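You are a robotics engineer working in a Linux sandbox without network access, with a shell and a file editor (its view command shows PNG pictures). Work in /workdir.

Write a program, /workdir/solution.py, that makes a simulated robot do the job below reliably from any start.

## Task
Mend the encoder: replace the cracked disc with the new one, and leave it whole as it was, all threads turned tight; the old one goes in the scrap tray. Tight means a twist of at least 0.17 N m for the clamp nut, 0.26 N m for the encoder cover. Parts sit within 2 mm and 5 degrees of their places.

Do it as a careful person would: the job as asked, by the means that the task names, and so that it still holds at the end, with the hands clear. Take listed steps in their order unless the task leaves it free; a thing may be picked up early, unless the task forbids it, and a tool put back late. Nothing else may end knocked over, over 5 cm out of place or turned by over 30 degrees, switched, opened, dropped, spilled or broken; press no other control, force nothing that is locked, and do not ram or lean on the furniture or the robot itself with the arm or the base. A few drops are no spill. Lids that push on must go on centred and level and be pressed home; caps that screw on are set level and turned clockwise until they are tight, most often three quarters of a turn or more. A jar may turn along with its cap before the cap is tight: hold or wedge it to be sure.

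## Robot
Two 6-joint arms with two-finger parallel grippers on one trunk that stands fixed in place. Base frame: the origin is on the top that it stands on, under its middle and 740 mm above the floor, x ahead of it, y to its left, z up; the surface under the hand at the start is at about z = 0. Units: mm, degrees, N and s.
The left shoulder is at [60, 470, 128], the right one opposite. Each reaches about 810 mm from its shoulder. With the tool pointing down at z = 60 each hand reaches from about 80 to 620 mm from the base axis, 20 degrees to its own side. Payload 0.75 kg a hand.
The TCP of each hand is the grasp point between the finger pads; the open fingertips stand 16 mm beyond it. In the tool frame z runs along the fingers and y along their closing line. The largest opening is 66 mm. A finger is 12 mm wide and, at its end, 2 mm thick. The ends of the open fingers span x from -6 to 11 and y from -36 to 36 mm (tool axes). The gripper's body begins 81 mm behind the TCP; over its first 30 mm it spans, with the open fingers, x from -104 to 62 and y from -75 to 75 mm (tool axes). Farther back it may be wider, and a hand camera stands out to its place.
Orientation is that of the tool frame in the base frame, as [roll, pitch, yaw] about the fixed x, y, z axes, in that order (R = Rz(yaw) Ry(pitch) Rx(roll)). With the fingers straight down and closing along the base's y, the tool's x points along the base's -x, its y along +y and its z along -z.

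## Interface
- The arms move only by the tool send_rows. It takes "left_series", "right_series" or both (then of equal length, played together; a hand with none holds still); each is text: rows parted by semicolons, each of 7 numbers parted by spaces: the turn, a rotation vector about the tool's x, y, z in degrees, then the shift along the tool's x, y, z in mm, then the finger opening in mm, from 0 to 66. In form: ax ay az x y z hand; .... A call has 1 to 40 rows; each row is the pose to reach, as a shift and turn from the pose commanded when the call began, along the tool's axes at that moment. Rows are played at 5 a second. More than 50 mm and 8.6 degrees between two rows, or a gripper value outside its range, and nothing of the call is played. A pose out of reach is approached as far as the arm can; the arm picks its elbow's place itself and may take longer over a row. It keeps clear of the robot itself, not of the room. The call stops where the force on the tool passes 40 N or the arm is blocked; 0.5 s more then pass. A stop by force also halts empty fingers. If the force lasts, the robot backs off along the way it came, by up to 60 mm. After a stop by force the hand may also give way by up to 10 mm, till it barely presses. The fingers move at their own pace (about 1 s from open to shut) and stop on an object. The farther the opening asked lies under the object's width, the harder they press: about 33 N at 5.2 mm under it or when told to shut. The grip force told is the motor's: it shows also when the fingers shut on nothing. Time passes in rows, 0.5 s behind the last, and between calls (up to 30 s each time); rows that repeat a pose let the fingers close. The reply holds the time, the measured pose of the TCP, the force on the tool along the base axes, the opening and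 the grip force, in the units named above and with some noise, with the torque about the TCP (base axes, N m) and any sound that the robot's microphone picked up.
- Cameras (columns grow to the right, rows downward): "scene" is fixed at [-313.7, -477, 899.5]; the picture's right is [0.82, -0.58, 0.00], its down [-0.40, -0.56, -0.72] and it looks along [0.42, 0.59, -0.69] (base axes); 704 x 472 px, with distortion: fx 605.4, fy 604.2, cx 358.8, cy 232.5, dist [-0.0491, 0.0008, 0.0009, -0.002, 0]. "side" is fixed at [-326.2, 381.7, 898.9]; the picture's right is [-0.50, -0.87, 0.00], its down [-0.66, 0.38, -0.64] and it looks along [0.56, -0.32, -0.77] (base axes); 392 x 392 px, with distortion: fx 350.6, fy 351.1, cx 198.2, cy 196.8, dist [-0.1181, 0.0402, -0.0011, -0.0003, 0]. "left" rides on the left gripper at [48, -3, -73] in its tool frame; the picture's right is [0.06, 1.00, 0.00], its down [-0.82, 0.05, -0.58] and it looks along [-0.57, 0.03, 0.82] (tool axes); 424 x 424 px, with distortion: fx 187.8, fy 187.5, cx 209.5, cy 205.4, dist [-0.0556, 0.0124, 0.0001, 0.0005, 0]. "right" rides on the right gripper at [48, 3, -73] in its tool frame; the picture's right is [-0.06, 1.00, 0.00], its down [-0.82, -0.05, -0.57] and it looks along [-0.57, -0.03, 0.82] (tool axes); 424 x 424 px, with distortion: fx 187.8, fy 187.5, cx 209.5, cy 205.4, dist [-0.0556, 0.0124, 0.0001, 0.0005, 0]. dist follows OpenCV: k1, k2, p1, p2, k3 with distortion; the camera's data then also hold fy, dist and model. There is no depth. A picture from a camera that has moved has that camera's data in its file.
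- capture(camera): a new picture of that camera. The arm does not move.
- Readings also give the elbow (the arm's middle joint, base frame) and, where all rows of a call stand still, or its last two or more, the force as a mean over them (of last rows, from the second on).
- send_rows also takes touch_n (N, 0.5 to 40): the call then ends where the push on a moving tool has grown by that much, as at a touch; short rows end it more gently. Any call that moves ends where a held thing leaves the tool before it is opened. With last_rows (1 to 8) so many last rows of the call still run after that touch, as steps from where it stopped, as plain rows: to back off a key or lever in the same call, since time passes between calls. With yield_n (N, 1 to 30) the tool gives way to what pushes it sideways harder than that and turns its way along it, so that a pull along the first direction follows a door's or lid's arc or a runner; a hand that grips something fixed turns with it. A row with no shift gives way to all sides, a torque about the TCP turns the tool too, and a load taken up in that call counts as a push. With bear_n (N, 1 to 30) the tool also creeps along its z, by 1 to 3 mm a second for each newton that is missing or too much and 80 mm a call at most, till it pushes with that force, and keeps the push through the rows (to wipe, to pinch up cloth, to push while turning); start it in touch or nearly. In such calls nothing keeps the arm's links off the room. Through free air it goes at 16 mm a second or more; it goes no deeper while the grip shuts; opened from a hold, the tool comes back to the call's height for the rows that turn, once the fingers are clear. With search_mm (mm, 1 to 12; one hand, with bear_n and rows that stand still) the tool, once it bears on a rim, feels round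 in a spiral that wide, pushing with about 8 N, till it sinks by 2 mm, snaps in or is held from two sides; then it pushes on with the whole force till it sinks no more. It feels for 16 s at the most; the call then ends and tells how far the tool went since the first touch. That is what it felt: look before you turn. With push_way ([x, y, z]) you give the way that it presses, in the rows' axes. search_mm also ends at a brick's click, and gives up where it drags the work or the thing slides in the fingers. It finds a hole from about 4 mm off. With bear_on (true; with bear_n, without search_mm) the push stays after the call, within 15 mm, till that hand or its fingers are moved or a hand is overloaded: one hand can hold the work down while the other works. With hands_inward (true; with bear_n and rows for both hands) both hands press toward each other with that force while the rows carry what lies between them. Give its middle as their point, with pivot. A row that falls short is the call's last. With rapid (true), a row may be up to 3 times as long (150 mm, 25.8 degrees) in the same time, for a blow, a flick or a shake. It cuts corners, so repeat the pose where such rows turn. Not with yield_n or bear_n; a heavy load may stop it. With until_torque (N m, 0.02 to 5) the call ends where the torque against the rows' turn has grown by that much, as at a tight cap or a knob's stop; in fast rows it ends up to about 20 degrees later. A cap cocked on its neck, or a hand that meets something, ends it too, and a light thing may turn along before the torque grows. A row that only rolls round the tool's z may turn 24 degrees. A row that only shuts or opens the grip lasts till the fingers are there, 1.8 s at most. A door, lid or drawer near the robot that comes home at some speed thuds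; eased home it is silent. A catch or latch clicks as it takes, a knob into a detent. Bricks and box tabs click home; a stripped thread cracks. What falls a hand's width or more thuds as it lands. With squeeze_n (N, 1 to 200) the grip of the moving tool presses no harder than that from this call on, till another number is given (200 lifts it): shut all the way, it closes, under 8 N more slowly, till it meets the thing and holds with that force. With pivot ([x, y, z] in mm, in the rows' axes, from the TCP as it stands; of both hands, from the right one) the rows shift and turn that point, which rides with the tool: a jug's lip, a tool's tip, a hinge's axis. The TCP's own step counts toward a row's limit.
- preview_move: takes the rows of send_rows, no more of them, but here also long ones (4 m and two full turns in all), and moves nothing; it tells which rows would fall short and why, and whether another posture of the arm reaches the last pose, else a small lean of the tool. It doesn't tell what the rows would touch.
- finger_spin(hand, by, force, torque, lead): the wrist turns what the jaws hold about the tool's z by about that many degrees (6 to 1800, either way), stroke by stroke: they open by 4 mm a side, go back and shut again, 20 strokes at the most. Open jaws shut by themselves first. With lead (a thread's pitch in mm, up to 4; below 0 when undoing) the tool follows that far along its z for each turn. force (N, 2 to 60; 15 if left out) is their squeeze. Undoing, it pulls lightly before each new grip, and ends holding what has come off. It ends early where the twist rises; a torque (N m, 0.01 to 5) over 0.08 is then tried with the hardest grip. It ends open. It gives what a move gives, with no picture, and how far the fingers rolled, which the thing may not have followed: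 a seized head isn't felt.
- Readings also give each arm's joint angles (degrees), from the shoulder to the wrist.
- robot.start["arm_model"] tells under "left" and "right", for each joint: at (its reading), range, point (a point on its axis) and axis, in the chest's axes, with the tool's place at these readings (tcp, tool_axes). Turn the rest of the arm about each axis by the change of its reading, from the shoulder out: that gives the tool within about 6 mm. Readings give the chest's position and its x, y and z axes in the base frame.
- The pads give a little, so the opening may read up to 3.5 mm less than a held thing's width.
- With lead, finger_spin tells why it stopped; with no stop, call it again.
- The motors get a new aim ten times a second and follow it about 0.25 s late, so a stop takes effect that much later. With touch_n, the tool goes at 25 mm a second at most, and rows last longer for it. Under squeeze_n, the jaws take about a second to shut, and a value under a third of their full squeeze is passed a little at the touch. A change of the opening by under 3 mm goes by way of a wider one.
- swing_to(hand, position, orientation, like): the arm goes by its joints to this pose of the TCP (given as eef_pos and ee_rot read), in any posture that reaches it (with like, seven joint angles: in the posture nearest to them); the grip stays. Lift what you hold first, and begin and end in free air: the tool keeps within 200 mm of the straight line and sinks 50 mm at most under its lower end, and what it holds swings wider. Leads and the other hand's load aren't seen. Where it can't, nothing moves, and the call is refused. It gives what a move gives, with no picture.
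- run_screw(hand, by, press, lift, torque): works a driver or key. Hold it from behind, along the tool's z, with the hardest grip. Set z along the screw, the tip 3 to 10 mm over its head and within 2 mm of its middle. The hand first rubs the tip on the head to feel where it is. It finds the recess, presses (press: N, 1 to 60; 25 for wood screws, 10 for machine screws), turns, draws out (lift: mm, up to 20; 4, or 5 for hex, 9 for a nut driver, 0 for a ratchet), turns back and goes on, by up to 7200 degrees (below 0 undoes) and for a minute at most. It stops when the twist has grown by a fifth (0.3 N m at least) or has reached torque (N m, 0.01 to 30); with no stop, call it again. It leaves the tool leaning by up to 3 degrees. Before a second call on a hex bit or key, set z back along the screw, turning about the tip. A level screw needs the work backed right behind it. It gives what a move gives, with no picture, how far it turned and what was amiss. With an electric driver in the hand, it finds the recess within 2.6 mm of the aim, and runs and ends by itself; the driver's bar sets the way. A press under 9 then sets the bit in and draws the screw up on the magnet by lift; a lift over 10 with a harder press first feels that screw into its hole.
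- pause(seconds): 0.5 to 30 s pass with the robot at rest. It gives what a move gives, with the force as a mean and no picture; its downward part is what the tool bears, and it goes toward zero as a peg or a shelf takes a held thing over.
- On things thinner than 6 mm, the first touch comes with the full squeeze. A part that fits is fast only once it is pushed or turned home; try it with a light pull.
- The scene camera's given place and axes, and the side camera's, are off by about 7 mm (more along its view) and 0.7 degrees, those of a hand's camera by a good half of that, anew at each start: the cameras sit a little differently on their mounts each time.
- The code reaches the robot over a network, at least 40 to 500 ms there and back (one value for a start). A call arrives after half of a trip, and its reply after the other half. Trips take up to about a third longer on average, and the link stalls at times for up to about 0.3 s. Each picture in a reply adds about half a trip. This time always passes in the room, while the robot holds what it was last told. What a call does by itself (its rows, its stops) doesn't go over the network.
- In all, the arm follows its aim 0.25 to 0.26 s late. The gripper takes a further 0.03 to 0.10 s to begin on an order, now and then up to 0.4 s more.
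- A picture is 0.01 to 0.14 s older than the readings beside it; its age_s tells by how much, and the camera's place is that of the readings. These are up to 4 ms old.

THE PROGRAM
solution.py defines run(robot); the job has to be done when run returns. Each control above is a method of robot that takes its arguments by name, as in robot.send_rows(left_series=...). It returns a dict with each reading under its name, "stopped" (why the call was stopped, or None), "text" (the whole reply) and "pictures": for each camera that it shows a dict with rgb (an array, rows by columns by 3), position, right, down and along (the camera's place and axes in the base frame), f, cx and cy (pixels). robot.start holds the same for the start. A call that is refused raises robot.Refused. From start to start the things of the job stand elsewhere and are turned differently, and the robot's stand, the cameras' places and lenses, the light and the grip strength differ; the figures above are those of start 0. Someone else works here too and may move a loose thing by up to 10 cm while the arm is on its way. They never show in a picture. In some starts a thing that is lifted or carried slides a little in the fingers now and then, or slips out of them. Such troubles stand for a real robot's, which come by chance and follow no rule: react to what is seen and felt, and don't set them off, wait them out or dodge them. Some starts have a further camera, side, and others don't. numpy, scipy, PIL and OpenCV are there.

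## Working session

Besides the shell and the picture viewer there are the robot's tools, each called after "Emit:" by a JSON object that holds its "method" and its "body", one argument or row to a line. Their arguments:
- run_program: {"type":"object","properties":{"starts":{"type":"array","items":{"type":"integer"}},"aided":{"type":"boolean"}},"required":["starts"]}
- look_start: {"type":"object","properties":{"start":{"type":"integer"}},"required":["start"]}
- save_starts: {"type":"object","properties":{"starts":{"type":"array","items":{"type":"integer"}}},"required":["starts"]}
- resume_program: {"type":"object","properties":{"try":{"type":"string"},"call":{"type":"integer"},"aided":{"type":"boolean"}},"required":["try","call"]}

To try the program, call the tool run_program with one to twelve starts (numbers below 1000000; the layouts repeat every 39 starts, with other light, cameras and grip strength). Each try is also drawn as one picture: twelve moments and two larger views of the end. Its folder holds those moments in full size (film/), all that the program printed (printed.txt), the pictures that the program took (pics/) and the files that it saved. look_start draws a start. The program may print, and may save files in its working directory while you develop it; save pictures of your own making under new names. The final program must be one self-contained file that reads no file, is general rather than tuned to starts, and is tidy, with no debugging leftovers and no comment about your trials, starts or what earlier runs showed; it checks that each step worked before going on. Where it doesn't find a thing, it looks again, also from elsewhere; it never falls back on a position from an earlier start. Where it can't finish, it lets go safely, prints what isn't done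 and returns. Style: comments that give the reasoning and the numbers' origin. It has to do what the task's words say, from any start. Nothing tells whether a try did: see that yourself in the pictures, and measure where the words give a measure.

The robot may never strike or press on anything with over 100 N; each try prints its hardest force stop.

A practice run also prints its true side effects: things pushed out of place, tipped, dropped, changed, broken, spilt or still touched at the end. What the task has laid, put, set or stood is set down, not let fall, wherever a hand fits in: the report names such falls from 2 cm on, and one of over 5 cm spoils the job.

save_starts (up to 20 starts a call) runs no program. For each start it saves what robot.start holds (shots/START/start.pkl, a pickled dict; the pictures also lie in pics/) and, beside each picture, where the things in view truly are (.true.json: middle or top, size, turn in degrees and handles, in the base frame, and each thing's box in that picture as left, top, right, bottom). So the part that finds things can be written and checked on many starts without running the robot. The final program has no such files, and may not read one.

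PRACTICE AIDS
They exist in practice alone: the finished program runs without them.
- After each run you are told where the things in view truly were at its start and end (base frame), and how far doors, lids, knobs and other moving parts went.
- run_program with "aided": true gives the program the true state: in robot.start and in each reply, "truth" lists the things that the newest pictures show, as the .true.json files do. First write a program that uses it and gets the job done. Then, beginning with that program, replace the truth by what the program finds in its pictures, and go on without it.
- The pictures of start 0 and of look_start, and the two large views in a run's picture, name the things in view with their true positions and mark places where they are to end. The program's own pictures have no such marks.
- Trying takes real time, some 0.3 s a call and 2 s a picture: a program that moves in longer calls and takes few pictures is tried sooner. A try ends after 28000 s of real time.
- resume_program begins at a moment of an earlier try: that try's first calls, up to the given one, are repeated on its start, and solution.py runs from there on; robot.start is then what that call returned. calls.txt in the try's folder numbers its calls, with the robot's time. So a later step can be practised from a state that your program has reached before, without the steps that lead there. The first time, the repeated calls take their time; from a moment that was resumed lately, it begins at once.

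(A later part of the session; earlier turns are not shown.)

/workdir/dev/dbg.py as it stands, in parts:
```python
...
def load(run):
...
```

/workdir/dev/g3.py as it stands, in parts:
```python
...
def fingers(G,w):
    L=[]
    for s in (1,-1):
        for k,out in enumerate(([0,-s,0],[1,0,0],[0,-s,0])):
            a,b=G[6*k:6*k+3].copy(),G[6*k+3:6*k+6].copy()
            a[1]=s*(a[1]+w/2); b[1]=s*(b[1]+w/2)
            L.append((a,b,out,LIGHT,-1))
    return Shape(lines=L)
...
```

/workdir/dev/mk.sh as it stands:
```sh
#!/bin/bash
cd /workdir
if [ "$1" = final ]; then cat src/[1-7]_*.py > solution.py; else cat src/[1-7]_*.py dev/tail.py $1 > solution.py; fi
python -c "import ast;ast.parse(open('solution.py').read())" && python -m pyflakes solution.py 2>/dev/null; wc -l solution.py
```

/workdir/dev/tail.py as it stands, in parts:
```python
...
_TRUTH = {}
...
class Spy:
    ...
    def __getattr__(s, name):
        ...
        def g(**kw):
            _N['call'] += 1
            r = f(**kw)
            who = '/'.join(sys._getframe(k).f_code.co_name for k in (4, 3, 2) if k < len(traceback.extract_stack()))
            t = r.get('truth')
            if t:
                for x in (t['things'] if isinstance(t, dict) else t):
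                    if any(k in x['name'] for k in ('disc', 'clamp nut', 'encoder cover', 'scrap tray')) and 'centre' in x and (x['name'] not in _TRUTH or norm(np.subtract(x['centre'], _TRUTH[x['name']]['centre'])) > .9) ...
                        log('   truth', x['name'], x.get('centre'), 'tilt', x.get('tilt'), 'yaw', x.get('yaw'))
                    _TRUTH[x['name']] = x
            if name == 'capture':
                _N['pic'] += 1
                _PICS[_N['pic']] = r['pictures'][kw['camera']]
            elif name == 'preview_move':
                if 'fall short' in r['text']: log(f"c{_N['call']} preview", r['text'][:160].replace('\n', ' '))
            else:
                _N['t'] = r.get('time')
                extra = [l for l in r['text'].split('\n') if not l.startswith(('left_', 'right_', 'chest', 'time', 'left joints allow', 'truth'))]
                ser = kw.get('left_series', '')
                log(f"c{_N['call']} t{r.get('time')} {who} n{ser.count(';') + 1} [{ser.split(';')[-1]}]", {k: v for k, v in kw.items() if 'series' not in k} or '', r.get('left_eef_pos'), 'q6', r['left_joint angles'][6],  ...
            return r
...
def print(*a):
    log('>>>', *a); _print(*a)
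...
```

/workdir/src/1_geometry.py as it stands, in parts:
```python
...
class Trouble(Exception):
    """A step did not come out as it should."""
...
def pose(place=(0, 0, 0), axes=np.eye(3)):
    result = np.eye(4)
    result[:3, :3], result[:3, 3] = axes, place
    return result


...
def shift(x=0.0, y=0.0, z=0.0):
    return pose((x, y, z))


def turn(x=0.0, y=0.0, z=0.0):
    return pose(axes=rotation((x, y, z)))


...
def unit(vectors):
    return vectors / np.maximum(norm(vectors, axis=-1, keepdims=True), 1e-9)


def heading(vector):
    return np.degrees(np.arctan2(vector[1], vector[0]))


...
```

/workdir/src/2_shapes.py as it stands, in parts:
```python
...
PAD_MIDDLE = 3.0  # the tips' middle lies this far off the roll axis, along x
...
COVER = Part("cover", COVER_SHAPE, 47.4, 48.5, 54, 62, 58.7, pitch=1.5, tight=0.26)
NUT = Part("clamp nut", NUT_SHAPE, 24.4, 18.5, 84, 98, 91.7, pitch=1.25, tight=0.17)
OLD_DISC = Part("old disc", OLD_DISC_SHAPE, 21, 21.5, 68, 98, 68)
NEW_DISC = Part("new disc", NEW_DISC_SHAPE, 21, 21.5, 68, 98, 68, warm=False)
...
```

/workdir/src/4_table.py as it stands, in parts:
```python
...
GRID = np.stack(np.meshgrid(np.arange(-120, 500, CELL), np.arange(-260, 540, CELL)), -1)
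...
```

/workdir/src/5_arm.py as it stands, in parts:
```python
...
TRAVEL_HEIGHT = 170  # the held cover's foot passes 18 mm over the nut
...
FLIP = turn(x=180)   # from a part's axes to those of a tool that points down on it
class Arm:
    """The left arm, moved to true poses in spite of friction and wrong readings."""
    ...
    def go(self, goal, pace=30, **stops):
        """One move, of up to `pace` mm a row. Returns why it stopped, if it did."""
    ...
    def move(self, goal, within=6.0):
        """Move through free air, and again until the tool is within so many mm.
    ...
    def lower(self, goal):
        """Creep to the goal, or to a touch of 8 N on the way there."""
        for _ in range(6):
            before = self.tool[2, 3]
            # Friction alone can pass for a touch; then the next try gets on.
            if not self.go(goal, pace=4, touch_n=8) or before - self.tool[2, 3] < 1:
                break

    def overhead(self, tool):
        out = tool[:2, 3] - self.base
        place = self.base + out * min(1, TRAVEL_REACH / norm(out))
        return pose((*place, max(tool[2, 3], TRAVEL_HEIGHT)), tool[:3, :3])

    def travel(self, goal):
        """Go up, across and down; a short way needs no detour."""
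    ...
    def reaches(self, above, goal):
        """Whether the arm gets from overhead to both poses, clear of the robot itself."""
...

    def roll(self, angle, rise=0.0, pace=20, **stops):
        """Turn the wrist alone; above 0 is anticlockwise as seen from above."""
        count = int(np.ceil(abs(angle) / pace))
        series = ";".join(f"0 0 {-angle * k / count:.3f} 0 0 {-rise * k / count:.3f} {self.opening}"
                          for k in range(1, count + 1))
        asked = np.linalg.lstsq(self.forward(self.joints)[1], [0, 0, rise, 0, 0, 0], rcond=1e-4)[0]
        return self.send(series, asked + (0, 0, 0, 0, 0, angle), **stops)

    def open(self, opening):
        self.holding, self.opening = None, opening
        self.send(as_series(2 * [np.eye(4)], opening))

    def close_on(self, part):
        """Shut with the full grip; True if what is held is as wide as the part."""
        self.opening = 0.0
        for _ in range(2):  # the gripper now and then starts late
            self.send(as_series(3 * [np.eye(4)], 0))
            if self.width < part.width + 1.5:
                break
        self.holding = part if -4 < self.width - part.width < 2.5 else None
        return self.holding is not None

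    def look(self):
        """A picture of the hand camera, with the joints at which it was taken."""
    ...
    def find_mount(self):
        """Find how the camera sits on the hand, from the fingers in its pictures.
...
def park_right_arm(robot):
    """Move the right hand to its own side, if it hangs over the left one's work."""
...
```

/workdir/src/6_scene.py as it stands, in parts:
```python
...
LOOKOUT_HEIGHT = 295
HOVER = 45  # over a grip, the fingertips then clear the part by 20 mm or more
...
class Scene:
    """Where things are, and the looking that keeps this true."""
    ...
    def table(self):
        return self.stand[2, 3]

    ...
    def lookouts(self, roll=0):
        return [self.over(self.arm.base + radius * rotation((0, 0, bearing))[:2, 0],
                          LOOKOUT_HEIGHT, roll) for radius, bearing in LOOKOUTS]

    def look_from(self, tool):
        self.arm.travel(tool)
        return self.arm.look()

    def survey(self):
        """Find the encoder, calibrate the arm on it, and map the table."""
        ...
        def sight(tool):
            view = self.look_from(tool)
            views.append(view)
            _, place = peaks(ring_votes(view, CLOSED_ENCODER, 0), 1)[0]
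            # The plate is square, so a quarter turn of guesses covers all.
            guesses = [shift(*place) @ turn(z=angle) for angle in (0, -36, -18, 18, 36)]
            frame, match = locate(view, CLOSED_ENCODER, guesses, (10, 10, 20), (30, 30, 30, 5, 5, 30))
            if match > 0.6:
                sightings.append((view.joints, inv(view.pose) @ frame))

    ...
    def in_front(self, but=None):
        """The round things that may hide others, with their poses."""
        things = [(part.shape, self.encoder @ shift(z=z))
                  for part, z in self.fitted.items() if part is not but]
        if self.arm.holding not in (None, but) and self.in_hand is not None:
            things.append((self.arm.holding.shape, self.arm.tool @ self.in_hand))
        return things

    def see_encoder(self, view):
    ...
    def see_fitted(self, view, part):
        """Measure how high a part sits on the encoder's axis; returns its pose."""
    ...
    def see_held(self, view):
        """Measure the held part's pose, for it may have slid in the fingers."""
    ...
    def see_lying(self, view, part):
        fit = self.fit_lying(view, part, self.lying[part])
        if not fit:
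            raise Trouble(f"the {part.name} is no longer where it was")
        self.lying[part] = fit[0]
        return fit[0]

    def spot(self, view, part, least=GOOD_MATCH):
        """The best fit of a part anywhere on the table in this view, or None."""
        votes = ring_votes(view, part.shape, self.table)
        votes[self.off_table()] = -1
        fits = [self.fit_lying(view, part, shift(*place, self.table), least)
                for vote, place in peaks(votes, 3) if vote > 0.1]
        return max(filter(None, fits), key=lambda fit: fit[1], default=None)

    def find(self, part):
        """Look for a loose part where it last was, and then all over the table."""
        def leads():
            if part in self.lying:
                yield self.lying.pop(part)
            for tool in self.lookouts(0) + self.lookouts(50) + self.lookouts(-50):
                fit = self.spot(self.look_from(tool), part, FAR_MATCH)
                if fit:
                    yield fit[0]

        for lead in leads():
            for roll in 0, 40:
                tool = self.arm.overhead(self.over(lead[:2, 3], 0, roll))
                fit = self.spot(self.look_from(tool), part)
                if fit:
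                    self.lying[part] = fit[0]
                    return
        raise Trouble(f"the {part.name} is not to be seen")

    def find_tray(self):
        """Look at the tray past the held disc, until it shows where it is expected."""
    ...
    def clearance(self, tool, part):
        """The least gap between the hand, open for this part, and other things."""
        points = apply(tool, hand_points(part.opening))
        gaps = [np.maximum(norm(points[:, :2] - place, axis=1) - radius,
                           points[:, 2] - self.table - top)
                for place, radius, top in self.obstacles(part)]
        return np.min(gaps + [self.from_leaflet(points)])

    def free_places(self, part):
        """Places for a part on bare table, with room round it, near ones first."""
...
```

View /workdir/runs/020_start0/film.png

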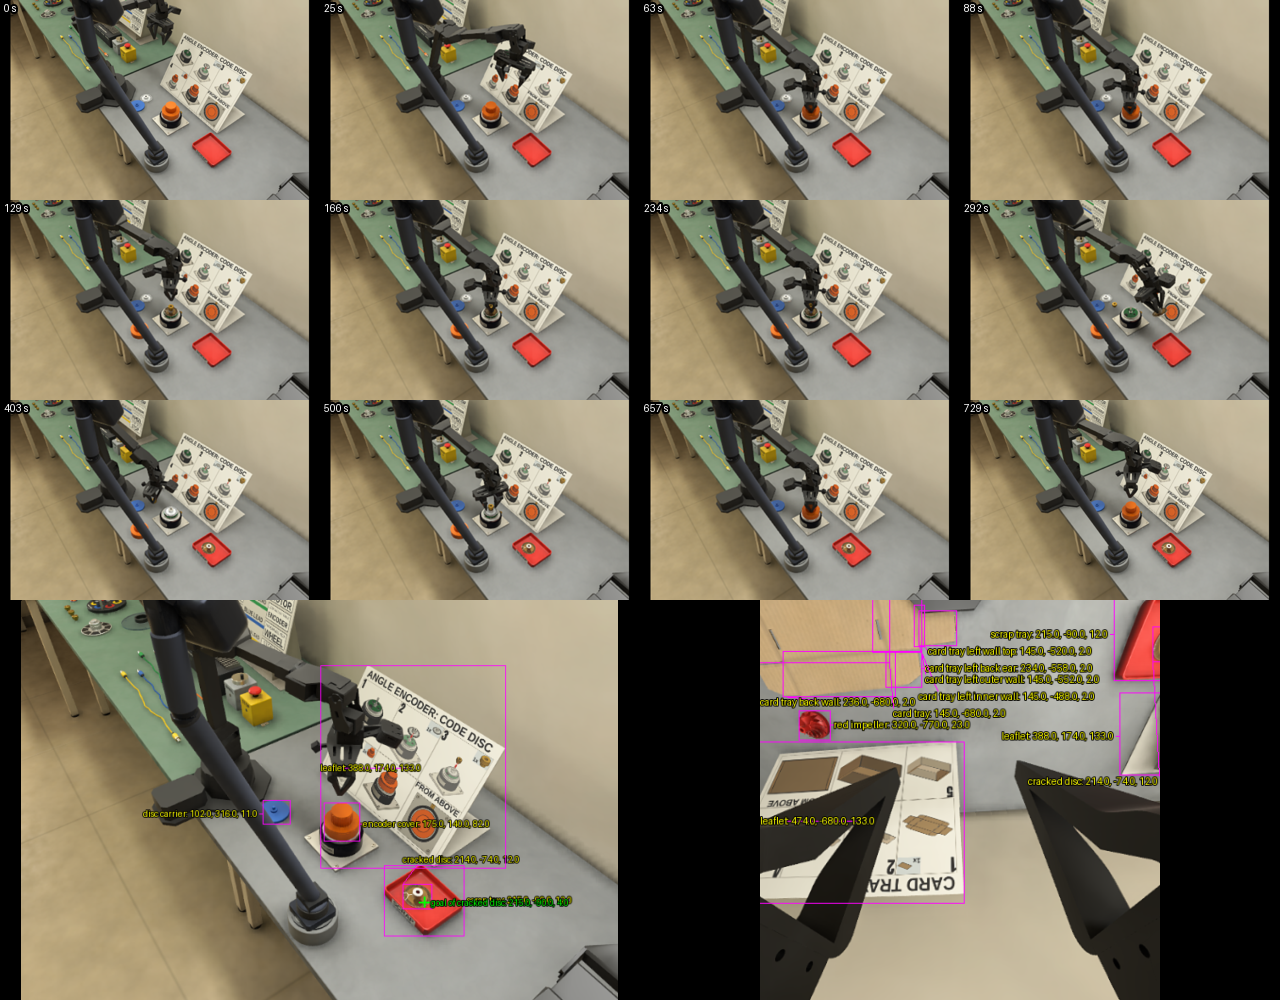

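```bash
cd /workdir && cat > src/7_job.py <<'EOF'
# --------------------------------------------------------------------- job

STROKE = 300      # of the wrist's 350 degrees
TRAY_REACH = 566  # the tool still points down there when a disc is over the rim


def raised(tool, by):
    """The tool drawn back along its fingers."""
    return tool @ shift(z=-by)


def nominal_hold(part):
    """A part's pose in tool axes. What is to be turned lies on the wrist's axis."""
    return shift(0 if part.threaded else PAD_MIDDLE, 0, part.grip) @ FLIP


class Job:
    def __init__(self, robot):
        self.robot = robot
        self.arm = Arm(robot)
        self.scene = Scene(self.arm)

    def tool_for(self, frame, roll, hold):
        """The tool's pose for a part at `frame` that is held as in `hold`."""
        tool = frame @ inv(hold)
        # The part is round, so the tool may swing round the part's axis.
        wanted = heading(frame[:2, 3] - self.arm.base) + 180 + roll
        return frame @ turn(z=wanted - heading(tool[:2, 0])) @ inv(hold)

    def best_roll(self, part, frame, hold):
        """The wrist's roll that keeps the hand clear at this pose; None if none does."""
        def gap(roll):
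            return self.scene.clearance(self.tool_for(frame, roll, hold), part)

        # A gap of 20 mm is ample; beyond that, the less roll the better.
        for roll in sorted(range(-150, 151, 15), key=lambda r: abs(r) / 30 - min(gap(r), 20)):
            tool = self.tool_for(frame, roll, hold)
            if gap(roll) > 0 and self.arm.reaches(shift(z=HOVER) @ tool, tool):
                return roll
        return None

    def surround(self, part, roll, see):
        """Bring the open fingers round a part, which `see` finds in a view."""
        arm = self.arm
        for _ in range(4):
            goal = self.tool_for(see(arm.look(), part), roll, nominal_hold(part))
            miss = (inv(goal) @ arm.tool)[:3, 3]
            if norm(miss) < 8:
                return arm.move(goal, within=1.2)
            if norm(miss[:2]) > 3:  # line up above it first
                arm.move(raised(arm.tool, max(0, HOVER + miss[2])))
                arm.move(raised(goal, HOVER), within=2)
            arm.lower(goal)
            if arm.tool[2, 3] - goal[2, 3] > 6:
                raise Trouble(f"the fingers met something on their way to the {part.name}")
        raise Trouble(f"the hand doesn't settle round the {part.name}")

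    def surround_fitted(self, part, roll):
        arm, scene = self.arm, self.scene
        goal = self.tool_for(scene.encoder @ shift(z=scene.fitted[part]), roll, nominal_hold(part))
        arm.open(part.opening)
        if norm(goal[:3, 3] - arm.tool[:3, 3]) > 8:
            arm.travel(raised(goal, HOVER))
        elif abs(roll - arm.roll_now) > 8:
            arm.roll(roll - arm.roll_now)
        self.surround(part, roll, scene.see_fitted)

    def lift(self, part):
        """Draw the gripped part straight up, and see how it is held."""
        arm, scene = self.arm, self.scene
        clear = part.entry + 10 - scene.fitted[part] if part in scene.fitted else 25
        scene.in_hand = nominal_hold(part)
        scene.lying[part] = arm.tool @ scene.in_hand
        scene.fitted.pop(part, None)
        if arm.go(shift(z=clear) @ arm.tool, pace=8):
            raise Trouble(f"the {part.name} caught on something")
        arm.move(arm.overhead(arm.tool))
        scene.see_held(arm.look())

    def unscrew(self, part):
        """Turn a part off its thread, and end holding it."""
        arm, scene = self.arm, self.scene
        rise = part.pitch * STROKE / 360
        for _ in range(int((part.loose - part.seat) / rise) + 5):
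            self.surround_fitted(part, -STROKE / 2)
            arm.close_on(part)
            arm.roll(STROKE, rise)
            scene.fitted[part] = min(scene.fitted[part] + rise, part.loose)
            if scene.fitted[part] > part.loose - 1:
                # The arm is soft: on a thread that still holds, this is a light pull.
                before = arm.tool
                arm.go(raised(before, 5), pace=4)
                if arm.tool[2, 3] - before[2, 3] > 2:
                    return
                arm.go(raised(arm.tool, -4), pace=4)
        raise Trouble(f"the {part.name} doesn't come off its thread")

    def fetch(self, part):
        """Get a part into the hand, from the encoder or from the table."""
        arm, scene = self.arm, self.scene
        if arm.holding is part:
            return
        if part not in scene.fitted:
            arm.open(part.opening)
            scene.find(part)
        if part in scene.fitted and part.threaded:
            self.unscrew(part)
        elif part in scene.fitted:
            self.surround_fitted(part, 0)
            arm.close_on(part)
        else:
            roll = self.best_roll(part, scene.lying[part], nominal_hold(part))
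            if roll is None:
                raise Trouble(f"the hand can't get at the {part.name}")
            arm.travel(raised(self.tool_for(scene.lying[part], roll, nominal_hold(part)), HOVER))
            self.surround(part, roll, scene.see_lying)
            arm.close_on(part)
        self.lift(part)

    def let_go(self, part):
        """Open, and draw back far enough to see the part whole."""
        self.arm.open(part.opening)
        self.arm.go(shift(z=HOVER) @ self.arm.tool, pace=15)

    def set_down(self, part, frame, roll):
        """Lower the held part till it stands at this pose, and let go of it."""
        arm, scene = self.arm, self.scene
        arm.travel(shift(z=HOVER) @ self.tool_for(frame, roll, scene.in_hand))
        scene.see_held(arm.look())
        goal = self.tool_for(frame, roll, scene.in_hand)
        arm.move(shift(z=HOVER) @ goal, within=3)
        arm.lower(shift(z=-15) @ goal)  # the table's height is known to 6 mm or so
        if arm.tool[2, 3] - goal[2, 3] > 10:
            scene.bare &= norm(GRID - frame[:2, 3], axis=2) > part.radius
            raise Trouble(f"something lies where the {part.name} was to go")
        scene.lying[part] = pose((arm.tool @ scene.in_hand)[:3, 3])
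        self.let_go(part)
        scene.see_lying(arm.look(), part)

    def set_aside(self, part):
        scene = self.scene
        for place in scene.free_places(part):
            frame = shift(*place, scene.table)
            roll = self.best_roll(part, frame, scene.in_hand)
            if roll is not None:
                return self.set_down(part, frame, roll)
        raise Trouble(f"there is no room for the {part.name}")

    def put_on(self, part):
        """Bring the held part over the encoder's axis, slide it down and let go."""
        arm, scene = self.arm, self.scene
        roll = STROKE / 2 if part.threaded else 0

        def tool_at(height):
            return self.tool_for(scene.encoder @ shift(z=height), roll, scene.in_hand)

        def foot():
            return (inv(scene.encoder) @ arm.tool @ scene.in_hand)[:3, 3]

        arm.travel(tool_at(part.entry + HOVER))
        for gap, within in (HOVER, 4), (15, 2), (5, 0.8):
            for _ in range(4):
                arm.move(tool_at(part.entry + gap), within)
                view = arm.look()
                scene.see_held(view)
                scene.see_encoder(view)
                if norm(foot()[:2]) < within + 0.3:
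                    break
        arm.lower(tool_at(part.loose - 5))
        if foot()[2] > part.loose + 2.5:
            raise Trouble(f"the {part.name} didn't slide on")
        scene.fitted[part] = part.loose
        del scene.lying[part]
        arm.open(part.opening)

    def screw_home(self, part):
        """Run a part down its thread until it meets its seat."""
        arm, scene = self.arm, self.scene
        sink, binding = part.pitch * STROKE / 360, 0
        for _ in range(int((part.loose - part.seat) / sink) + 6):
            self.surround_fitted(part, STROKE / 2)
            arm.close_on(part)
            # Aiming 3 mm too low pushes with 7 N, so that the thread catches.
            push = 3 if scene.fitted[part] > part.loose - 1.5 else 0
            reply = arm.roll(-STROKE, -sink - push, until_torque=0.15)
            # Running free, thread and wrist together show 0.12 N m at most.
            resisted = reply["stopped"] or reply["left_moment"][2] > 0.18
            if resisted and scene.fitted[part] - sink < part.seat + 0.8:
                return
            binding = binding + 1 if resisted else 0
            if binding > 1:
                break
        self.unscrew(part)
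        self.lift(part)
        raise Trouble(f"the {part.name} doesn't run down its thread")

    def tighten(self, part):
        """Turn a seated part on in small steps; returns the twist reached (N m)."""
        arm = self.arm

        def step():
            return arm.roll(-4, rest=3)["left_moment"][2]

        # The wrist's friction shows as a torque too: measure it with open fingers.
        self.surround_fitted(part, 90)
        friction = np.mean([step() for _ in range(4)][1:])
        arm.close_on(part)
        twists = [step() - friction]
        # Go on to well over the mark, or till the pads slip: 24 degrees with no gain.
        while len(twists) < 30 and len(twists) - np.argmax(twists) <= 6:
            twists.append(step() - friction)
            if min(twists[-2:]) > 1.6 * part.tight:
                break
        return sorted(twists)[-2]  # the highest may be noise

    # The steps. Each can be begun again after a mishap.

    def get_ready(self):
        park_right_arm(self.robot)
        arm = self.arm
        arm.move(shift(z=max(0, LOOKOUT_HEIGHT - arm.tool[2, 3])) @ arm.tool)
        for tool in self.scene.lookouts():
            arm.travel(tool)
            if arm.find_mount():
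                return self.scene.survey()
        raise Trouble("the hand camera doesn't show the fingers")

    def take_off(self, part):
        self.fetch(part)
        self.set_aside(part)

    def scrap(self, part):
        arm, scene = self.arm, self.scene
        self.fetch(part)
        scene.find_tray()
        # The disc has 22 mm of room or more each way, so it may stop 15 mm short
        # of the tray's middle. Beyond that, the tool leans out to reach.
        out = scene.tray - arm.base
        place = scene.tray - unit(out) * np.clip(norm(out) - TRAY_REACH, 0, 15)
        for lean in 0, 8, 16, 24:
            frame = (shift(*place, scene.table + 4 + part.radius * np.sin(np.radians(lean)))
                     @ turn(*lean * np.cross((*unit(out), 0), (0, 0, 1))))
            roll = self.best_roll(part, frame, scene.in_hand)
            if roll is not None:
                return self.set_down(part, frame, roll)
        raise Trouble("the hand can't get into the tray")

    def fit(self, part):
        arm, scene = self.arm, self.scene
        if part not in scene.fitted:
            self.fetch(part)
            self.put_on(part)
        if part.threaded:
            self.screw_home(part)
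            twist = self.tighten(part)
            print(f"The {part.name} is turned to {twist:.2f} N m.")
            if twist < part.tight:
                raise Trouble(f"the {part.name} isn't tight")
        self.let_go(part)
        scene.see_fitted(arm.look(), part)
        if abs(scene.fitted[part] - part.seat) > 1.8:
            self.fetch(part)
            raise Trouble(f"the {part.name} wasn't on its seat")

    def back_off(self):
        """Get clear above the work; only a part that is off the encoder stays held."""
        arm = self.arm
        if arm.holding is None or arm.holding in self.scene.fitted:
            arm.open(max(arm.opening, min(arm.width + 16, 66)))
        if arm.tool[2, 3] < TRAVEL_HEIGHT - 10:
            arm.go(shift(z=HOVER) @ arm.tool, pace=15)
            arm.go(arm.overhead(arm.tool))

    def attempt(self, step, *parts):
        """Try a step a few times, getting clear after each mishap; True if it worked."""
        for number in range(6):
            try:
                if number:
                    self.back_off()
                step(*parts)
                return True
            except (Trouble, self.robot.Refused) as trouble:
                print(f"Mishap: {trouble}.")
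        return False

    def withdraw(self):
        """End with an empty hand, well above the work."""
        self.back_off()
        if self.arm.holding:
            self.set_aside(self.arm.holding)
        self.arm.travel(self.scene.lookouts()[0])


def run(robot):
    job = Job(robot)
    steps = [("find the things", job.get_ready),
             ("take off the cover", job.take_off, COVER),
             ("take off the clamp nut", job.take_off, NUT),
             ("scrap the old disc", job.scrap, OLD_DISC),
             ("fit the new disc", job.fit, NEW_DISC),
             ("screw on the clamp nut", job.fit, NUT),
             ("screw on the cover", job.fit, COVER)]
    while steps and job.attempt(*steps[0][1:]):
        del steps[0]
    if not job.attempt(job.withdraw):
        steps.append(("get the hand clear",))
    print(f"Not done: {', '.join(step[0] for step in steps)}." if steps else "Done.")
EOF
python - <<'EOF'
def sub(p,a,b,n=1):
    s=open(p).read(); assert s.count(a)>=1,(p,a); open(p,'w').write(s.replace(a,b) if n==0 else s.replace(a,b,n))
p='/workdir/src/5_arm.py'
sub(p,'''    def roll(self, angle, rise=0.0, pace=20, **stops):
        """Turn the wrist alone; above 0 is anticlockwise as seen from above."""
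        count = int(np.ceil(abs(angle) / pace))
        series = ";".join(f"0 0 {-angle * k / count:.3f} 0 0 {-rise * k / count:.3f} {self.opening}"
                          for k in range(1, count + 1))
''','''    def roll(self, angle, rise=0.0, rest=0, **stops):
        """Turn the wrist alone; above 0 is anticlockwise as seen from above.

        Rows of rest at the end make the reading of the torque a mean.
        """
        count = int(np.ceil(abs(angle) / 20))
        shares = np.minimum(np.arange(1, count + rest + 1) / count, 1)
        series = ";".join(f"0 0 {-angle * share:.3f} 0 0 {-rise * share:.3f} {self.opening}"
                          for share in shares)
''')
sub(p,'''"""Shut with the full grip; True if what is held is as wide as the part."""''','''"""Shut with the full grip, and check that what is held is as wide as the part."""''')
sub(p,'''        self.holding = part if -4 < self.width - part.width < 2.5 else None
        return self.holding is not None
''','''        if not -4 < self.width - part.width < 2.5:
            raise Trouble(f"the fingers missed the {part.name}")
        self.holding = part
''')
p='/workdir/src/6_scene.py'
sub(p,'''        if self.arm.holding not in (None, but) and self.in_hand is not None:''','''        if self.arm.holding not in (None, but, *self.fitted):''')
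sub(p,'''                fit = self.spot(self.look_from(tool), part)
                if fit:
                    self.lying[part] = fit[0]
                    return
''','''                view = self.look_from(tool)
                if norm(lead[:2, 3] - self.encoder[:2, 3]) < 50 and self.back_on_axis(view, part):
                    return
                fit = self.spot(view, part)
                if fit:
                    self.lying[part] = fit[0]
                    return
''')
sub(p,'''    def find(self, part):
''','''    def back_on_axis(self, view, part):
        """Whether a part that slipped over the encoder has slid back onto it."""
        self.fitted[part] = part.loose
        try:
            self.see_fitted(view, part)
        except Trouble:
            del self.fitted[part]
        return part in self.fitted

    def find(self, part):
''')
p='/workdir/dev/tail.py'
sub(p,"""or norm(np.subtract(x['centre'], _TRUTH[x['name']]['centre'])) > .9):""","""or norm(np.subtract(x['centre'], _TRUTH[x['name']]['centre'])) > .9 or x['yaw'] != _TRUTH[x['name']]['yaw']):""")
EOF
dev/mk.sh; python dev/show.py 020_start0 44 45 46 47 52 63 -z 5 -b 60 -c 6 -f NUT -n
```

```text
1493 solution.py
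```

```bash
cd /workdir && python - <<'EOF'
import pickle,numpy as np,cv2
D=pickle.load(open('runs/020_start0/dbg.pkl','rb')); ims=[]
for n in (44,45,46,47,52,63):
    f=max([f for f in D['fits'] if f['pic']==n and f['name']=='NUT'],key=lambda f:f['match']); c=f['px'].mean(0).astype(int)
    im=np.asarray(D['pics'][n]['rgb'])[c[1]-35:c[1]+35,c[0]-35:c[0]+35]; ims.append(cv2.resize(im,None,fx=3.5,fy=3.5,interpolation=cv2.INTER_CUBIC))
cv2.imwrite('/tmp/m.png',np.hstack(ims)[...,::-1])
EOF
```

```text
(no output)
```

View /tmp/m.png

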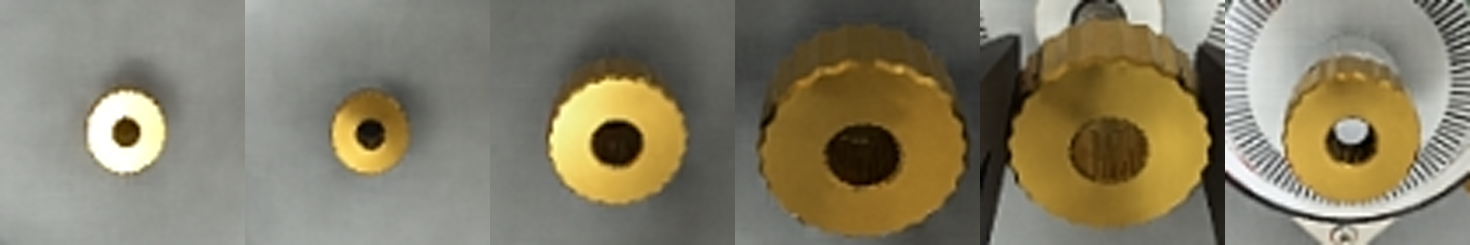

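Emit:
{"method": "run_program", "body": {
  "starts": [1,2,3,4,5,6],
  "aided": true
}}

```text
start 1: the program ran to its end; ended at 356 s after 199 calls; force stops 0; side effects: none; picture: runs/021_start1/film.png
truly, at the start (base frame, mm): new disc middle [222.0, 56.0, 13.0], turned -78.0 degrees; encoder cover middle [175.0, 140.0, 82.0], turned -90.0 degrees; encoder scrap top [215.0, -90.0, 4.0], turned -90.0 degrees; leaflet middle [439.0, 228.0, 133.0], turned -98.0 degrees; disc carrier middle [145.0, 340.0, 11.0], turned -90.0 degrees; card tray left back ear middle [234.0, -558.0, 2.0], turned to 0.0 degrees (shut 90.0, open 0.0); card tray left inner wall middle [145.0, -488.0, 2.0], turned to 0.0 degrees (shut 90.0, open 0.0); leaflet middle [474.0, -680.0, 133.0], turned -90.0 degrees; card tray left wall top middle [145.0, -520.0, 2.0], turned to 0.0 degrees (shut 90.0, open 0.0); card tray left outer wall middle [145.0, -552.0, 2.0], turned to 0.0 degrees (shut 90.0, open 0.0); card tray back wall middle [236.0, -680.0, 2.0], turned to 0.0 degrees (shut 90.0, open 0.0); card tray middle [145.0, -680.0, 2.0], turned -90.0 degrees; blue impeller middle [50.0, -320.0, 23.0], turned -79.0 degrees; red impeller middle [320.0, -770.0, 23.0], turned -90.0 degrees; scrap tray middle [215.0, -90.0, 12.0], turned -90.0 degrees
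truly, at the end (base frame, mm): new disc middle [222.0, 56.0, 13.0], turned -78.0 degrees; clamp nut middle [201.0, 260.0, 10.0], turned -12.0 degrees; encoder cover middle [28.0, 171.0, 28.0], turned -151.0 degrees; cracked disc middle [175.0, 140.0, 76.0], turned -87.0 degrees; encoder scrap top [215.0, -90.0, 4.0], turned -90.0 degrees; disc carrier middle [145.0, 340.0, 11.0], turned -90.0 degrees; card tray left back ear middle [234.0, -558.0, 2.0], turned to 0.0 degrees (shut 90.0, open 0.0); leaflet middle [439.0, 228.0, 133.0], turned -98.0 degrees; card tray left inner wall middle [145.0, -488.0, 2.0], turned to 0.0 degrees (shut 90.0, open 0.0); leaflet middle [474.0, -680.0, 133.0], turned -90.0 degrees; card tray left wall top middle [145.0, -520.0, 2.0], turned to 0.0 degrees (shut 90.0, open 0.0); card tray left outer wall middle [145.0, -552.0, 2.0], turned to 0.0 degrees (shut 90.0, open 0.0); card tray back wall middle [236.0, -680.0, 2.0], turned to 0.0 degrees (shut 90.0, open 0.0); card tray middle [145.0, -680.0, 2.0], turned -90.0 degrees; blue impeller middle [50.0, -320.0, 23.0], turned -79.0 degrees; red impeller middle [320.0, -770.0, 23.0], turned -90.0 degrees
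truly, parts that move: card tray left back ear turns from 90 (shut) to 0 (open) degrees: 0 at the start, 0 to 0 on the way, 0 at the end; card tray left inner wall turns from 90 (shut) to 0 (open) degrees: 0 at the start, 0 to 0 on the way, 0 at the end; card tray left wall top turns from 90 (shut) to 0 (open) degrees: 0 at the start, 0 to 0 on the way, 0 at the end; card tray left outer wall turns from 90 (shut) to 0 (open) degrees: 0 at the start, 0 to 0 on the way, 0 at the end; card tray back wall turns from 90 (shut) to 0 (open) degrees: 0 at the start, 0 to 0 on the way, 0 at the end
Mishap: the old disc doesn't show on the encoder.
Mishap: the old disc doesn't show on the encoder.
Mishap: the old disc slipped out of the fingers.
Mishap: the old disc doesn't show on the encoder.
Mishap: the old disc doesn't show on the encoder.
Mishap: the old disc doesn't show on the encoder.
Not done: scrap the old disc, fit the new disc, screw on the clamp nut, screw on the cover.
calls 199 pics 42 time 356.0 cpu 7

start 2: the program ran to its end; ended at 329 s after 190 calls; force stops 0; side effects: none; picture: runs/021_start2/film.png
truly, at the start (base frame, mm): new disc middle [273.0, 198.0, 8.0], turned -74.0 degrees; encoder cover middle [175.0, 140.0, 82.0], turned -90.0 degrees; encoder scrap top [215.0, -90.0, 4.0], turned -90.0 degrees; card tray left back ear middle [234.0, -558.0, 2.0], turned to 0.0 degrees (shut 90.0, open 0.0); card tray left inner wall middle [145.0, -488.0, 2.0], turned to 0.0 degrees (shut 90.0, open 0.0); card tray left wall top middle [145.0, -520.0, 2.0], turned to 0.0 degrees (shut 90.0, open 0.0); leaflet middle [474.0, -680.0, 133.0], turned -90.0 degrees; card tray left outer wall middle [145.0, -552.0, 2.0], turned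 to 0.0 degrees (shut 90.0, open 0.0); disc carrier middle [145.0, 340.0, 11.0], turned -90.0 degrees; card tray back wall middle [236.0, -680.0, 2.0], turned to 0.0 degrees (shut 90.0, open 0.0); leaflet middle [438.0, 61.0, 133.0], turned -86.0 degrees; card tray middle [145.0, -680.0, 2.0], turned -90.0 degrees; blue impeller middle [50.0, -320.0, 23.0], turned -79.0 degrees; red impeller middle [320.0, -770.0, 23.0], turned -90.0 degrees
truly, at the end (base frame, mm): new disc middle [273.0, 198.0, 8.0], turned -74.0 degrees; clamp nut middle [197.0, 262.0, 10.0], turned 146.0 degrees; encoder cover middle [27.0, 172.0, 28.0], turned -151.0 degrees; cracked disc middle [175.0, 140.0, 76.0], turned -92.0 degrees; encoder scrap top [215.0, -90.0, 4.0], turned -90.0 degrees; disc carrier middle [145.0, 340.0, 11.0], turned -90.0 degrees; card tray left back ear middle [234.0, -558.0, 2.0], turned to 0.0 degrees (shut 90.0, open 0.0); card tray left inner wall middle [145.0, -488.0, 2.0], turned to 0.0 degrees (shut 90.0, open 0.0); card tray left wall top middle [145.0, -520.0, 2.0], turned to 0.0 degrees (shut 90.0, open 0.0); leaflet middle [474.0, -680.0, 133.0], turned -90.0 degrees; card tray left outer wall middle [145.0, -552.0, 2.0], turned to 0.0 degrees (shut 90.0, open 0.0); card tray back wall middle [236.0, -680.0, 2.0], turned to 0.0 degrees (shut 90.0, open 0.0); card tray middle [145.0, -680.0, 2.0], turned -90.0 degrees; blue impeller middle [50.0, -320.0, 23.0], turned -79.0 degrees; leaflet middle [438.0, 61.0, 133.0], turned -86.0 degrees; red impeller middle [320.0, -770.0, 23.0], turned -90.0 degrees
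truly, parts that move: card tray left back ear turns from 90 (shut) to 0 (open) degrees: 0 at the start, 0 to 0 on the way, 0 at the end; card tray left inner wall turns from 90 (shut) to 0 (open) degrees: 0 at the start, 0 to 0 on the way, 0 at the end; card tray left wall top turns from 90 (shut) to 0 (open) degrees: 0 at the start, 0 to 0 on the way, 0 at the end; card tray left outer wall turns from 90 (shut) to 0 (open) degrees: 0 at the start, 0 to 0 on the way, 0 at the end; card tray back wall turns from 90 (shut) to 0 (open) degrees: 0 at the start, 0 to 0 on the way, 0 at the end
Mishap: the old disc doesn't show on the encoder.
Mishap: the old disc doesn't show on the encoder.
Mishap: the old disc doesn't show on the encoder.
Mishap: the old disc doesn't show on the encoder.
Mishap: the old disc doesn't show on the encoder.
Mishap: the old disc doesn't show on the encoder.
Not done: scrap the old disc, fit the new disc, screw on the clamp nut, screw on the cover.
calls 190 pics 41 time 329.0 cpu 6

start 3: the program ran to its end; ended at 14 s after 13 calls; force stops 0; side effects: none; picture: runs/021_start3/film.png
truly, at the start (base frame, mm): new disc middle [271.0, 126.0, 8.0], turned 97.0 degrees; encoder cover middle [175.0, 140.0, 82.0], turned -90.0 degrees; encoder scrap top [215.0, -90.0, 4.0], turned -90.0 degrees; leaflet middle [445.0, 139.0, 133.0], turned -85.0 degrees; scrap tray middle [215.0, -90.0, 12.0], turned -90.0 degrees; disc carrier middle [145.0, 340.0, 11.0], turned -90.0 degrees
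truly, at the end (base frame, mm): new disc middle [271.0, 126.0, 8.0], turned 97.0 degrees; encoder cover middle [175.0, 140.0, 82.0], turned -90.0 degrees; encoder scrap top [215.0, -90.0, 4.0], turned -90.0 degrees; scrap tray middle [215.0, -90.0, 12.0], turned -90.0 degrees; leaflet middle [445.0, 139.0, 133.0], turned -85.0 degrees; disc carrier middle [145.0, 340.0, 11.0], turned -90.0 degrees
Mishap: 66.1 is not a number from 0 to 66.
Mishap: 66.1 is not a number from 0 to 66.
Mishap: 66.1 is not a number from 0 to 66.
Mishap: 66.1 is not a number from 0 to 66.
Mishap: 66.1 is not a number from 0 to 66.
Mishap: 66.1 is not a number from 0 to 66.
Not done: find the things, take off the cover, take off the clamp nut, scrap the old disc, fit the new disc, screw on the clamp nut, screw on the cover.
calls 13 pics 0 time 13.6 cpu 0

start 4: the program ran to its end; ended at 469 s after 287 calls; force stops 0; side effects: none; picture: runs/021_start4/film.png
truly, at the start (base frame, mm): new disc middle [189.0, 416.0, 8.0], turned -88.0 degrees; encoder cover middle [175.0, 140.0, 82.0], turned -90.0 degrees; encoder scrap top [215.0, -90.0, 4.0], turned -90.0 degrees; card tray left back ear middle [234.0, -558.0, 2.0], turned to 0.0 degrees (shut 90.0, open 0.0); card tray left inner wall middle [145.0, -488.0, 2.0], turned to 0.0 degrees (shut 90.0, open 0.0); disc carrier middle [145.0, 340.0, 11.0], turned -90.0 degrees; leaflet middle [474.0, -680.0, 133.0], turned -90.0 degrees; card tray left wall top middle [145.0, -520.0, 2.0], turned to 0.0 degrees (shut 90.0, open 0.0); card tray left outer wall middle [145.0, -552.0, 2.0], turned to 0.0 degrees (shut 90.0, open 0.0); card tray back wall middle [236.0, -680.0, 2.0], turned to 0.0 degrees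 (shut 90.0, open 0.0); card tray middle [145.0, -680.0, 2.0], turned -90.0 degrees; leaflet middle [431.0, 12.0, 133.0], turned -102.0 degrees; blue impeller middle [50.0, -320.0, 23.0], turned -79.0 degrees; red impeller middle [320.0, -770.0, 23.0], turned -90.0 degrees
truly, at the end (base frame, mm): new disc middle [293.0, 223.0, 8.0], turned -110.0 degrees; clamp nut middle [149.0, 262.0, 10.0], turned 8.0 degrees; encoder cover middle [28.0, 170.0, 28.0], turned -152.0 degrees; cracked disc middle [215.0, -78.0, 12.0], turned -96.0 degrees; encoder scrap top [215.0, -90.0, 4.0], turned -90.0 degrees; disc carrier middle [145.0, 340.0, 11.0], turned -90.0 degrees; card tray left back ear middle [234.0, -558.0, 2.0], turned to 0.0 degrees (shut 90.0, open 0.0); card tray left inner wall middle [145.0, -488.0, 2.0], turned to 0.0 degrees (shut 90.0, open 0.0); leaflet middle [474.0, -680.0, 133.0], turned -90.0 degrees; card tray left wall top middle [145.0, -520.0, 2.0], turned to 0.0 degrees (shut 90.0, open 0.0); card tray left outer wall middle [145.0, -552.0, 2.0], turned to 0.0 degrees (shut 90.0, open 0.0); card tray back wall middle [236.0, -680.0, 2.0], turned to 0.0 degrees (shut 90.0, open 0.0); card tray middle [145.0, -680.0, 2.0], turned -90.0 degrees; blue impeller middle [50.0, -320.0, 23.0], turned -79.0 degrees; red impeller middle [320.0, -770.0, 23.0], turned -90.0 degrees
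truly, parts that move: card tray left back ear turns from 90 (shut) to 0 (open) degrees: 0 at the start, 0 to 0 on the way, 0 at the end; card tray left inner wall turns from 90 (shut) to 0 (open) degrees: 0 at the start, 0 to 0 on the way, 0 at the end; card tray left wall top turns from 90 (shut) to 0 (open) degrees: 0 at the start, 0 to 0 on the way, 0 at the end; card tray left outer wall turns from 90 (shut) to 0 (open) degrees: 0 at the start, 0 to 0 on the way, 0 at the end; card tray back wall turns from 90 (shut) to 0 (open) degrees: 0 at the start, 0 to 0 on the way, 0 at the end
Mishap: the old disc doesn't show on the encoder.
Mishap: the old disc doesn't show on the encoder.
Mishap: the old disc doesn't show on the encoder.
Mishap: the new disc didn't slide on.
Mishap: the new disc didn't slide on.
Mishap: the new disc didn't slide on.
Mishap: the new disc didn't slide on.
Mishap: the new disc didn't slide on.
Mishap: the new disc didn't slide on.
Not done: fit the new disc, screw on the clamp nut, screw on the cover.
calls 287 pics 70 time 469.2 cpu 9

start 5: the program ran to its end; ended at 653 s after 419 calls; force stops 0; side effects: none; picture: runs/021_start5/film.png
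truly, at the start (base frame, mm): new disc middle [115.0, 226.0, 15.0], turned 73.0 degrees; encoder cover middle [175.0, 140.0, 82.0], turned -90.0 degrees; encoder scrap top [215.0, -90.0, 4.0], turned -90.0 degrees; leaflet middle [382.0, 221.0, 133.0], turned -83.0 degrees; card tray left back ear middle [234.0, -558.0, 2.0], turned to 0.0 degrees (shut 90.0, open 0.0); card tray left inner wall middle [145.0, -488.0, 2.0], turned to 0.0 degrees (shut 90.0, open 0.0); leaflet middle [474.0, -680.0, 133.0], turned -90.0 degrees; card tray left wall top middle [145.0, -520.0, 2.0], turned to 0.0 degrees (shut 90.0, open 0.0); card tray left outer wall middle [145.0, -552.0, 2.0], turned to 0.0 degrees (shut 90.0, open 0.0); card tray back wall middle [236.0, -680.0, 2.0], turned to 0.0 degrees (shut 90.0, open 0.0); card tray middle [145.0, -680.0, 2.0], turned -90.0 degrees; blue impeller middle [50.0, -320.0, 23.0], turned -79.0 degrees; disc carrier middle [56.0, 242.0, 11.0], turned -111.0 degrees; red impeller middle [320.0, -770.0, 23.0], turned -90.0 degrees
truly, at the end (base frame, mm): new disc middle [175.0, 140.0, 76.0], turned 30.0 degrees; encoder cover middle [175.0, 140.0, 82.0], turned 25.0 degrees; cracked disc middle [215.0, -76.0, 12.0], turned -90.0 degrees; encoder scrap top [215.0, -91.0, 4.0], turned -90.0 degrees; leaflet middle [382.0, 221.0, 133.0], turned -83.0 degrees; disc carrier middle [56.0, 242.0, 11.0], turned -111.0 degrees; card tray left back ear middle [234.0, -558.0, 2.0], turned to 0.0 degrees (shut 90.0, open 0.0); card tray left inner wall middle [145.0, -488.0, 2.0], turned to 0.0 degrees (shut 90.0, open 0.0); leaflet middle [474.0, -680.0, 133.0], turned -90.0 degrees; card tray left wall top middle [145.0, -520.0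, 2.0], turned to 0.0 degrees (shut 90.0, open 0.0); card tray left outer wall middle [145.0, -552.0, 2.0], turned to 0.0 degrees (shut 90.0, open 0.0); card tray back wall middle [236.0, -680.0, 2.0], turned to 0.0 degrees (shut 90.0, open 0.0); card tray middle [145.0, -680.0, 2.0], turned -90.0 degrees; blue impeller middle [50.0, -320.0, 23.0], turned -79.0 degrees; red impeller middle [320.0, -770.0, 23.0], turned -90.0 degrees
truly, parts that move: card tray left back ear turns from 90 (shut) to 0 (open) degrees: 0 at the start, 0 to 0 on the way, 0 at the end; card tray left inner wall turns from 90 (shut) to 0 (open) degrees: 0 at the start, 0 to 0 on the way, 0 at the end; card tray left wall top turns from 90 (shut) to 0 (open) degrees: 0 at the start, 0 to 0 on the way, 0 at the end; card tray left outer wall turns from 90 (shut) to 0 (open) degrees: 0 at the start, 0 to 0 on the way, 0 at the end; card tray back wall turns from 90 (shut) to 0 (open) degrees: 0 at the start, 0 to 0 on the way, 0 at the end
Mishap: the new disc didn't slide on.
Mishap: the clamp nut doesn't show between the fingers.
The clamp nut is turned to 0.34 N m.
The cover is turned to 0.45 N m.
Done.
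calls 419 pics 82 time 653.1 cpu 10

start 6: the program ran to its end; ended at 487 s after 240 calls; force stops 0; side effects: none; picture: runs/021_start6/film.png
truly, at the start (base frame, mm): new disc middle [190.0, 371.0, 17.0], turned 167.0 degrees; encoder cover middle [175.0, 140.0, 82.0], turned -90.0 degrees; encoder scrap top [215.0, -90.0, 4.0], turned -90.0 degrees; card tray left back ear middle [234.0, -558.0, 2.0], turned to 0.0 degrees (shut 90.0, open 0.0); disc carrier middle [217.0, 393.0, 11.0], turned -64.0 degrees; card tray left inner wall middle [145.0, -488.0, 2.0], turned to 0.0 degrees (shut 90.0, open 0.0); leaflet middle [474.0, -680.0, 133.0], turned -90.0 degrees; card tray left wall top middle [145.0, -520.0, 2.0], turned to 0.0 degrees (shut 90.0, open 0.0); card tray left outer wall middle [145.0, -552.0, 2.0], turned to 0.0 degrees (shut 90.0, open 0.0); card tray back wall middle [236.0, -680.0, 2.0], turned to 0.0 degrees (shut 90.0, open 0.0); card tray middle [145.0, -680.0, 2.0], turned -90.0 degrees; blue impeller middle [50.0, -320.0, 23.0], turned -79.0 degrees; red impeller middle [320.0, -770.0, 23.0], turned -90.0 degrees; leaflet middle [401.0, 87.0, 133.0], turned -95.0 degrees
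truly, at the end (base frame, mm): new disc middle [190.0, 371.0, 17.0], turned 167.0 degrees; clamp nut middle [145.0, 264.0, 10.0], turned 12.0 degrees; encoder cover middle [26.0, 171.0, 28.0], turned -149.0 degrees; cracked disc middle [214.0, -73.0, 12.0], turned -92.0 degrees; encoder scrap top [215.0, -90.0, 4.0], turned -90.0 degrees; disc carrier middle [217.0, 393.0, 11.0], turned -64.0 degrees; card tray left back ear middle [234.0, -558.0, 2.0], turned to 0.0 degrees (shut 90.0, open 0.0); card tray left inner wall middle [145.0, -488.0, 2.0], turned to 0.0 degrees (shut 90.0, open 0.0); leaflet middle [474.0, -680.0, 133.0], turned -90.0 degrees; card tray left wall top middle [145.0, -520.0, 2.0], turned to 0.0 degrees (shut 90.0, open 0.0); card tray left outer wall middle [145.0, -552.0, 2.0], turned to 0.0 degrees (shut 90.0, open 0.0); card tray back wall middle [236.0, -680.0, 2.0], turned to 0.0 degrees (shut 90.0, open 0.0); leaflet middle [401.0, 87.0, 133.0], turned -95.0 degrees; card tray middle [145.0, -680.0, 2.0], turned -90.0 degrees; blue impeller middle [50.0, -320.0, 23.0], turned -79.0 degrees; red impeller middle [320.0, -770.0, 23.0], turned -90.0 degrees
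truly, parts that move: card tray left back ear turns from 90 (shut) to 0 (open) degrees: 0 at the start, 0 to 0 on the way, 0 at the end; card tray left inner wall turns from 90 (shut) to 0 (open) degrees: 0 at the start, 0 to 0 on the way, 0 at the end; card tray left wall top turns from 90 (shut) to 0 (open) degrees: 0 at the start, 0 to 0 on the way, 0 at the end; card tray left outer wall turns from 90 (shut) to 0 (open) degrees: 0 at the start, 0 to 0 on the way, 0 at the end; card tray back wall turns from 90 (shut) to 0 (open) degrees: 0 at the start, 0 to 0 on the way, 0 at the end
Mishap: the fingers met something on their way to the new disc.
Mishap: the fingers met something on their way to the new disc.
Mishap: the fingers met something on their way to the new disc.
Mishap: the fingers met something on their way to the new disc.
Mishap: the fingers met something on their way to the new disc.
Mishap: the fingers met something on their way to the new disc.
Not done: fit the new disc, screw on the clamp nut, screw on the cover.
calls 240 pics 47 time 486.6 cpu 10
```

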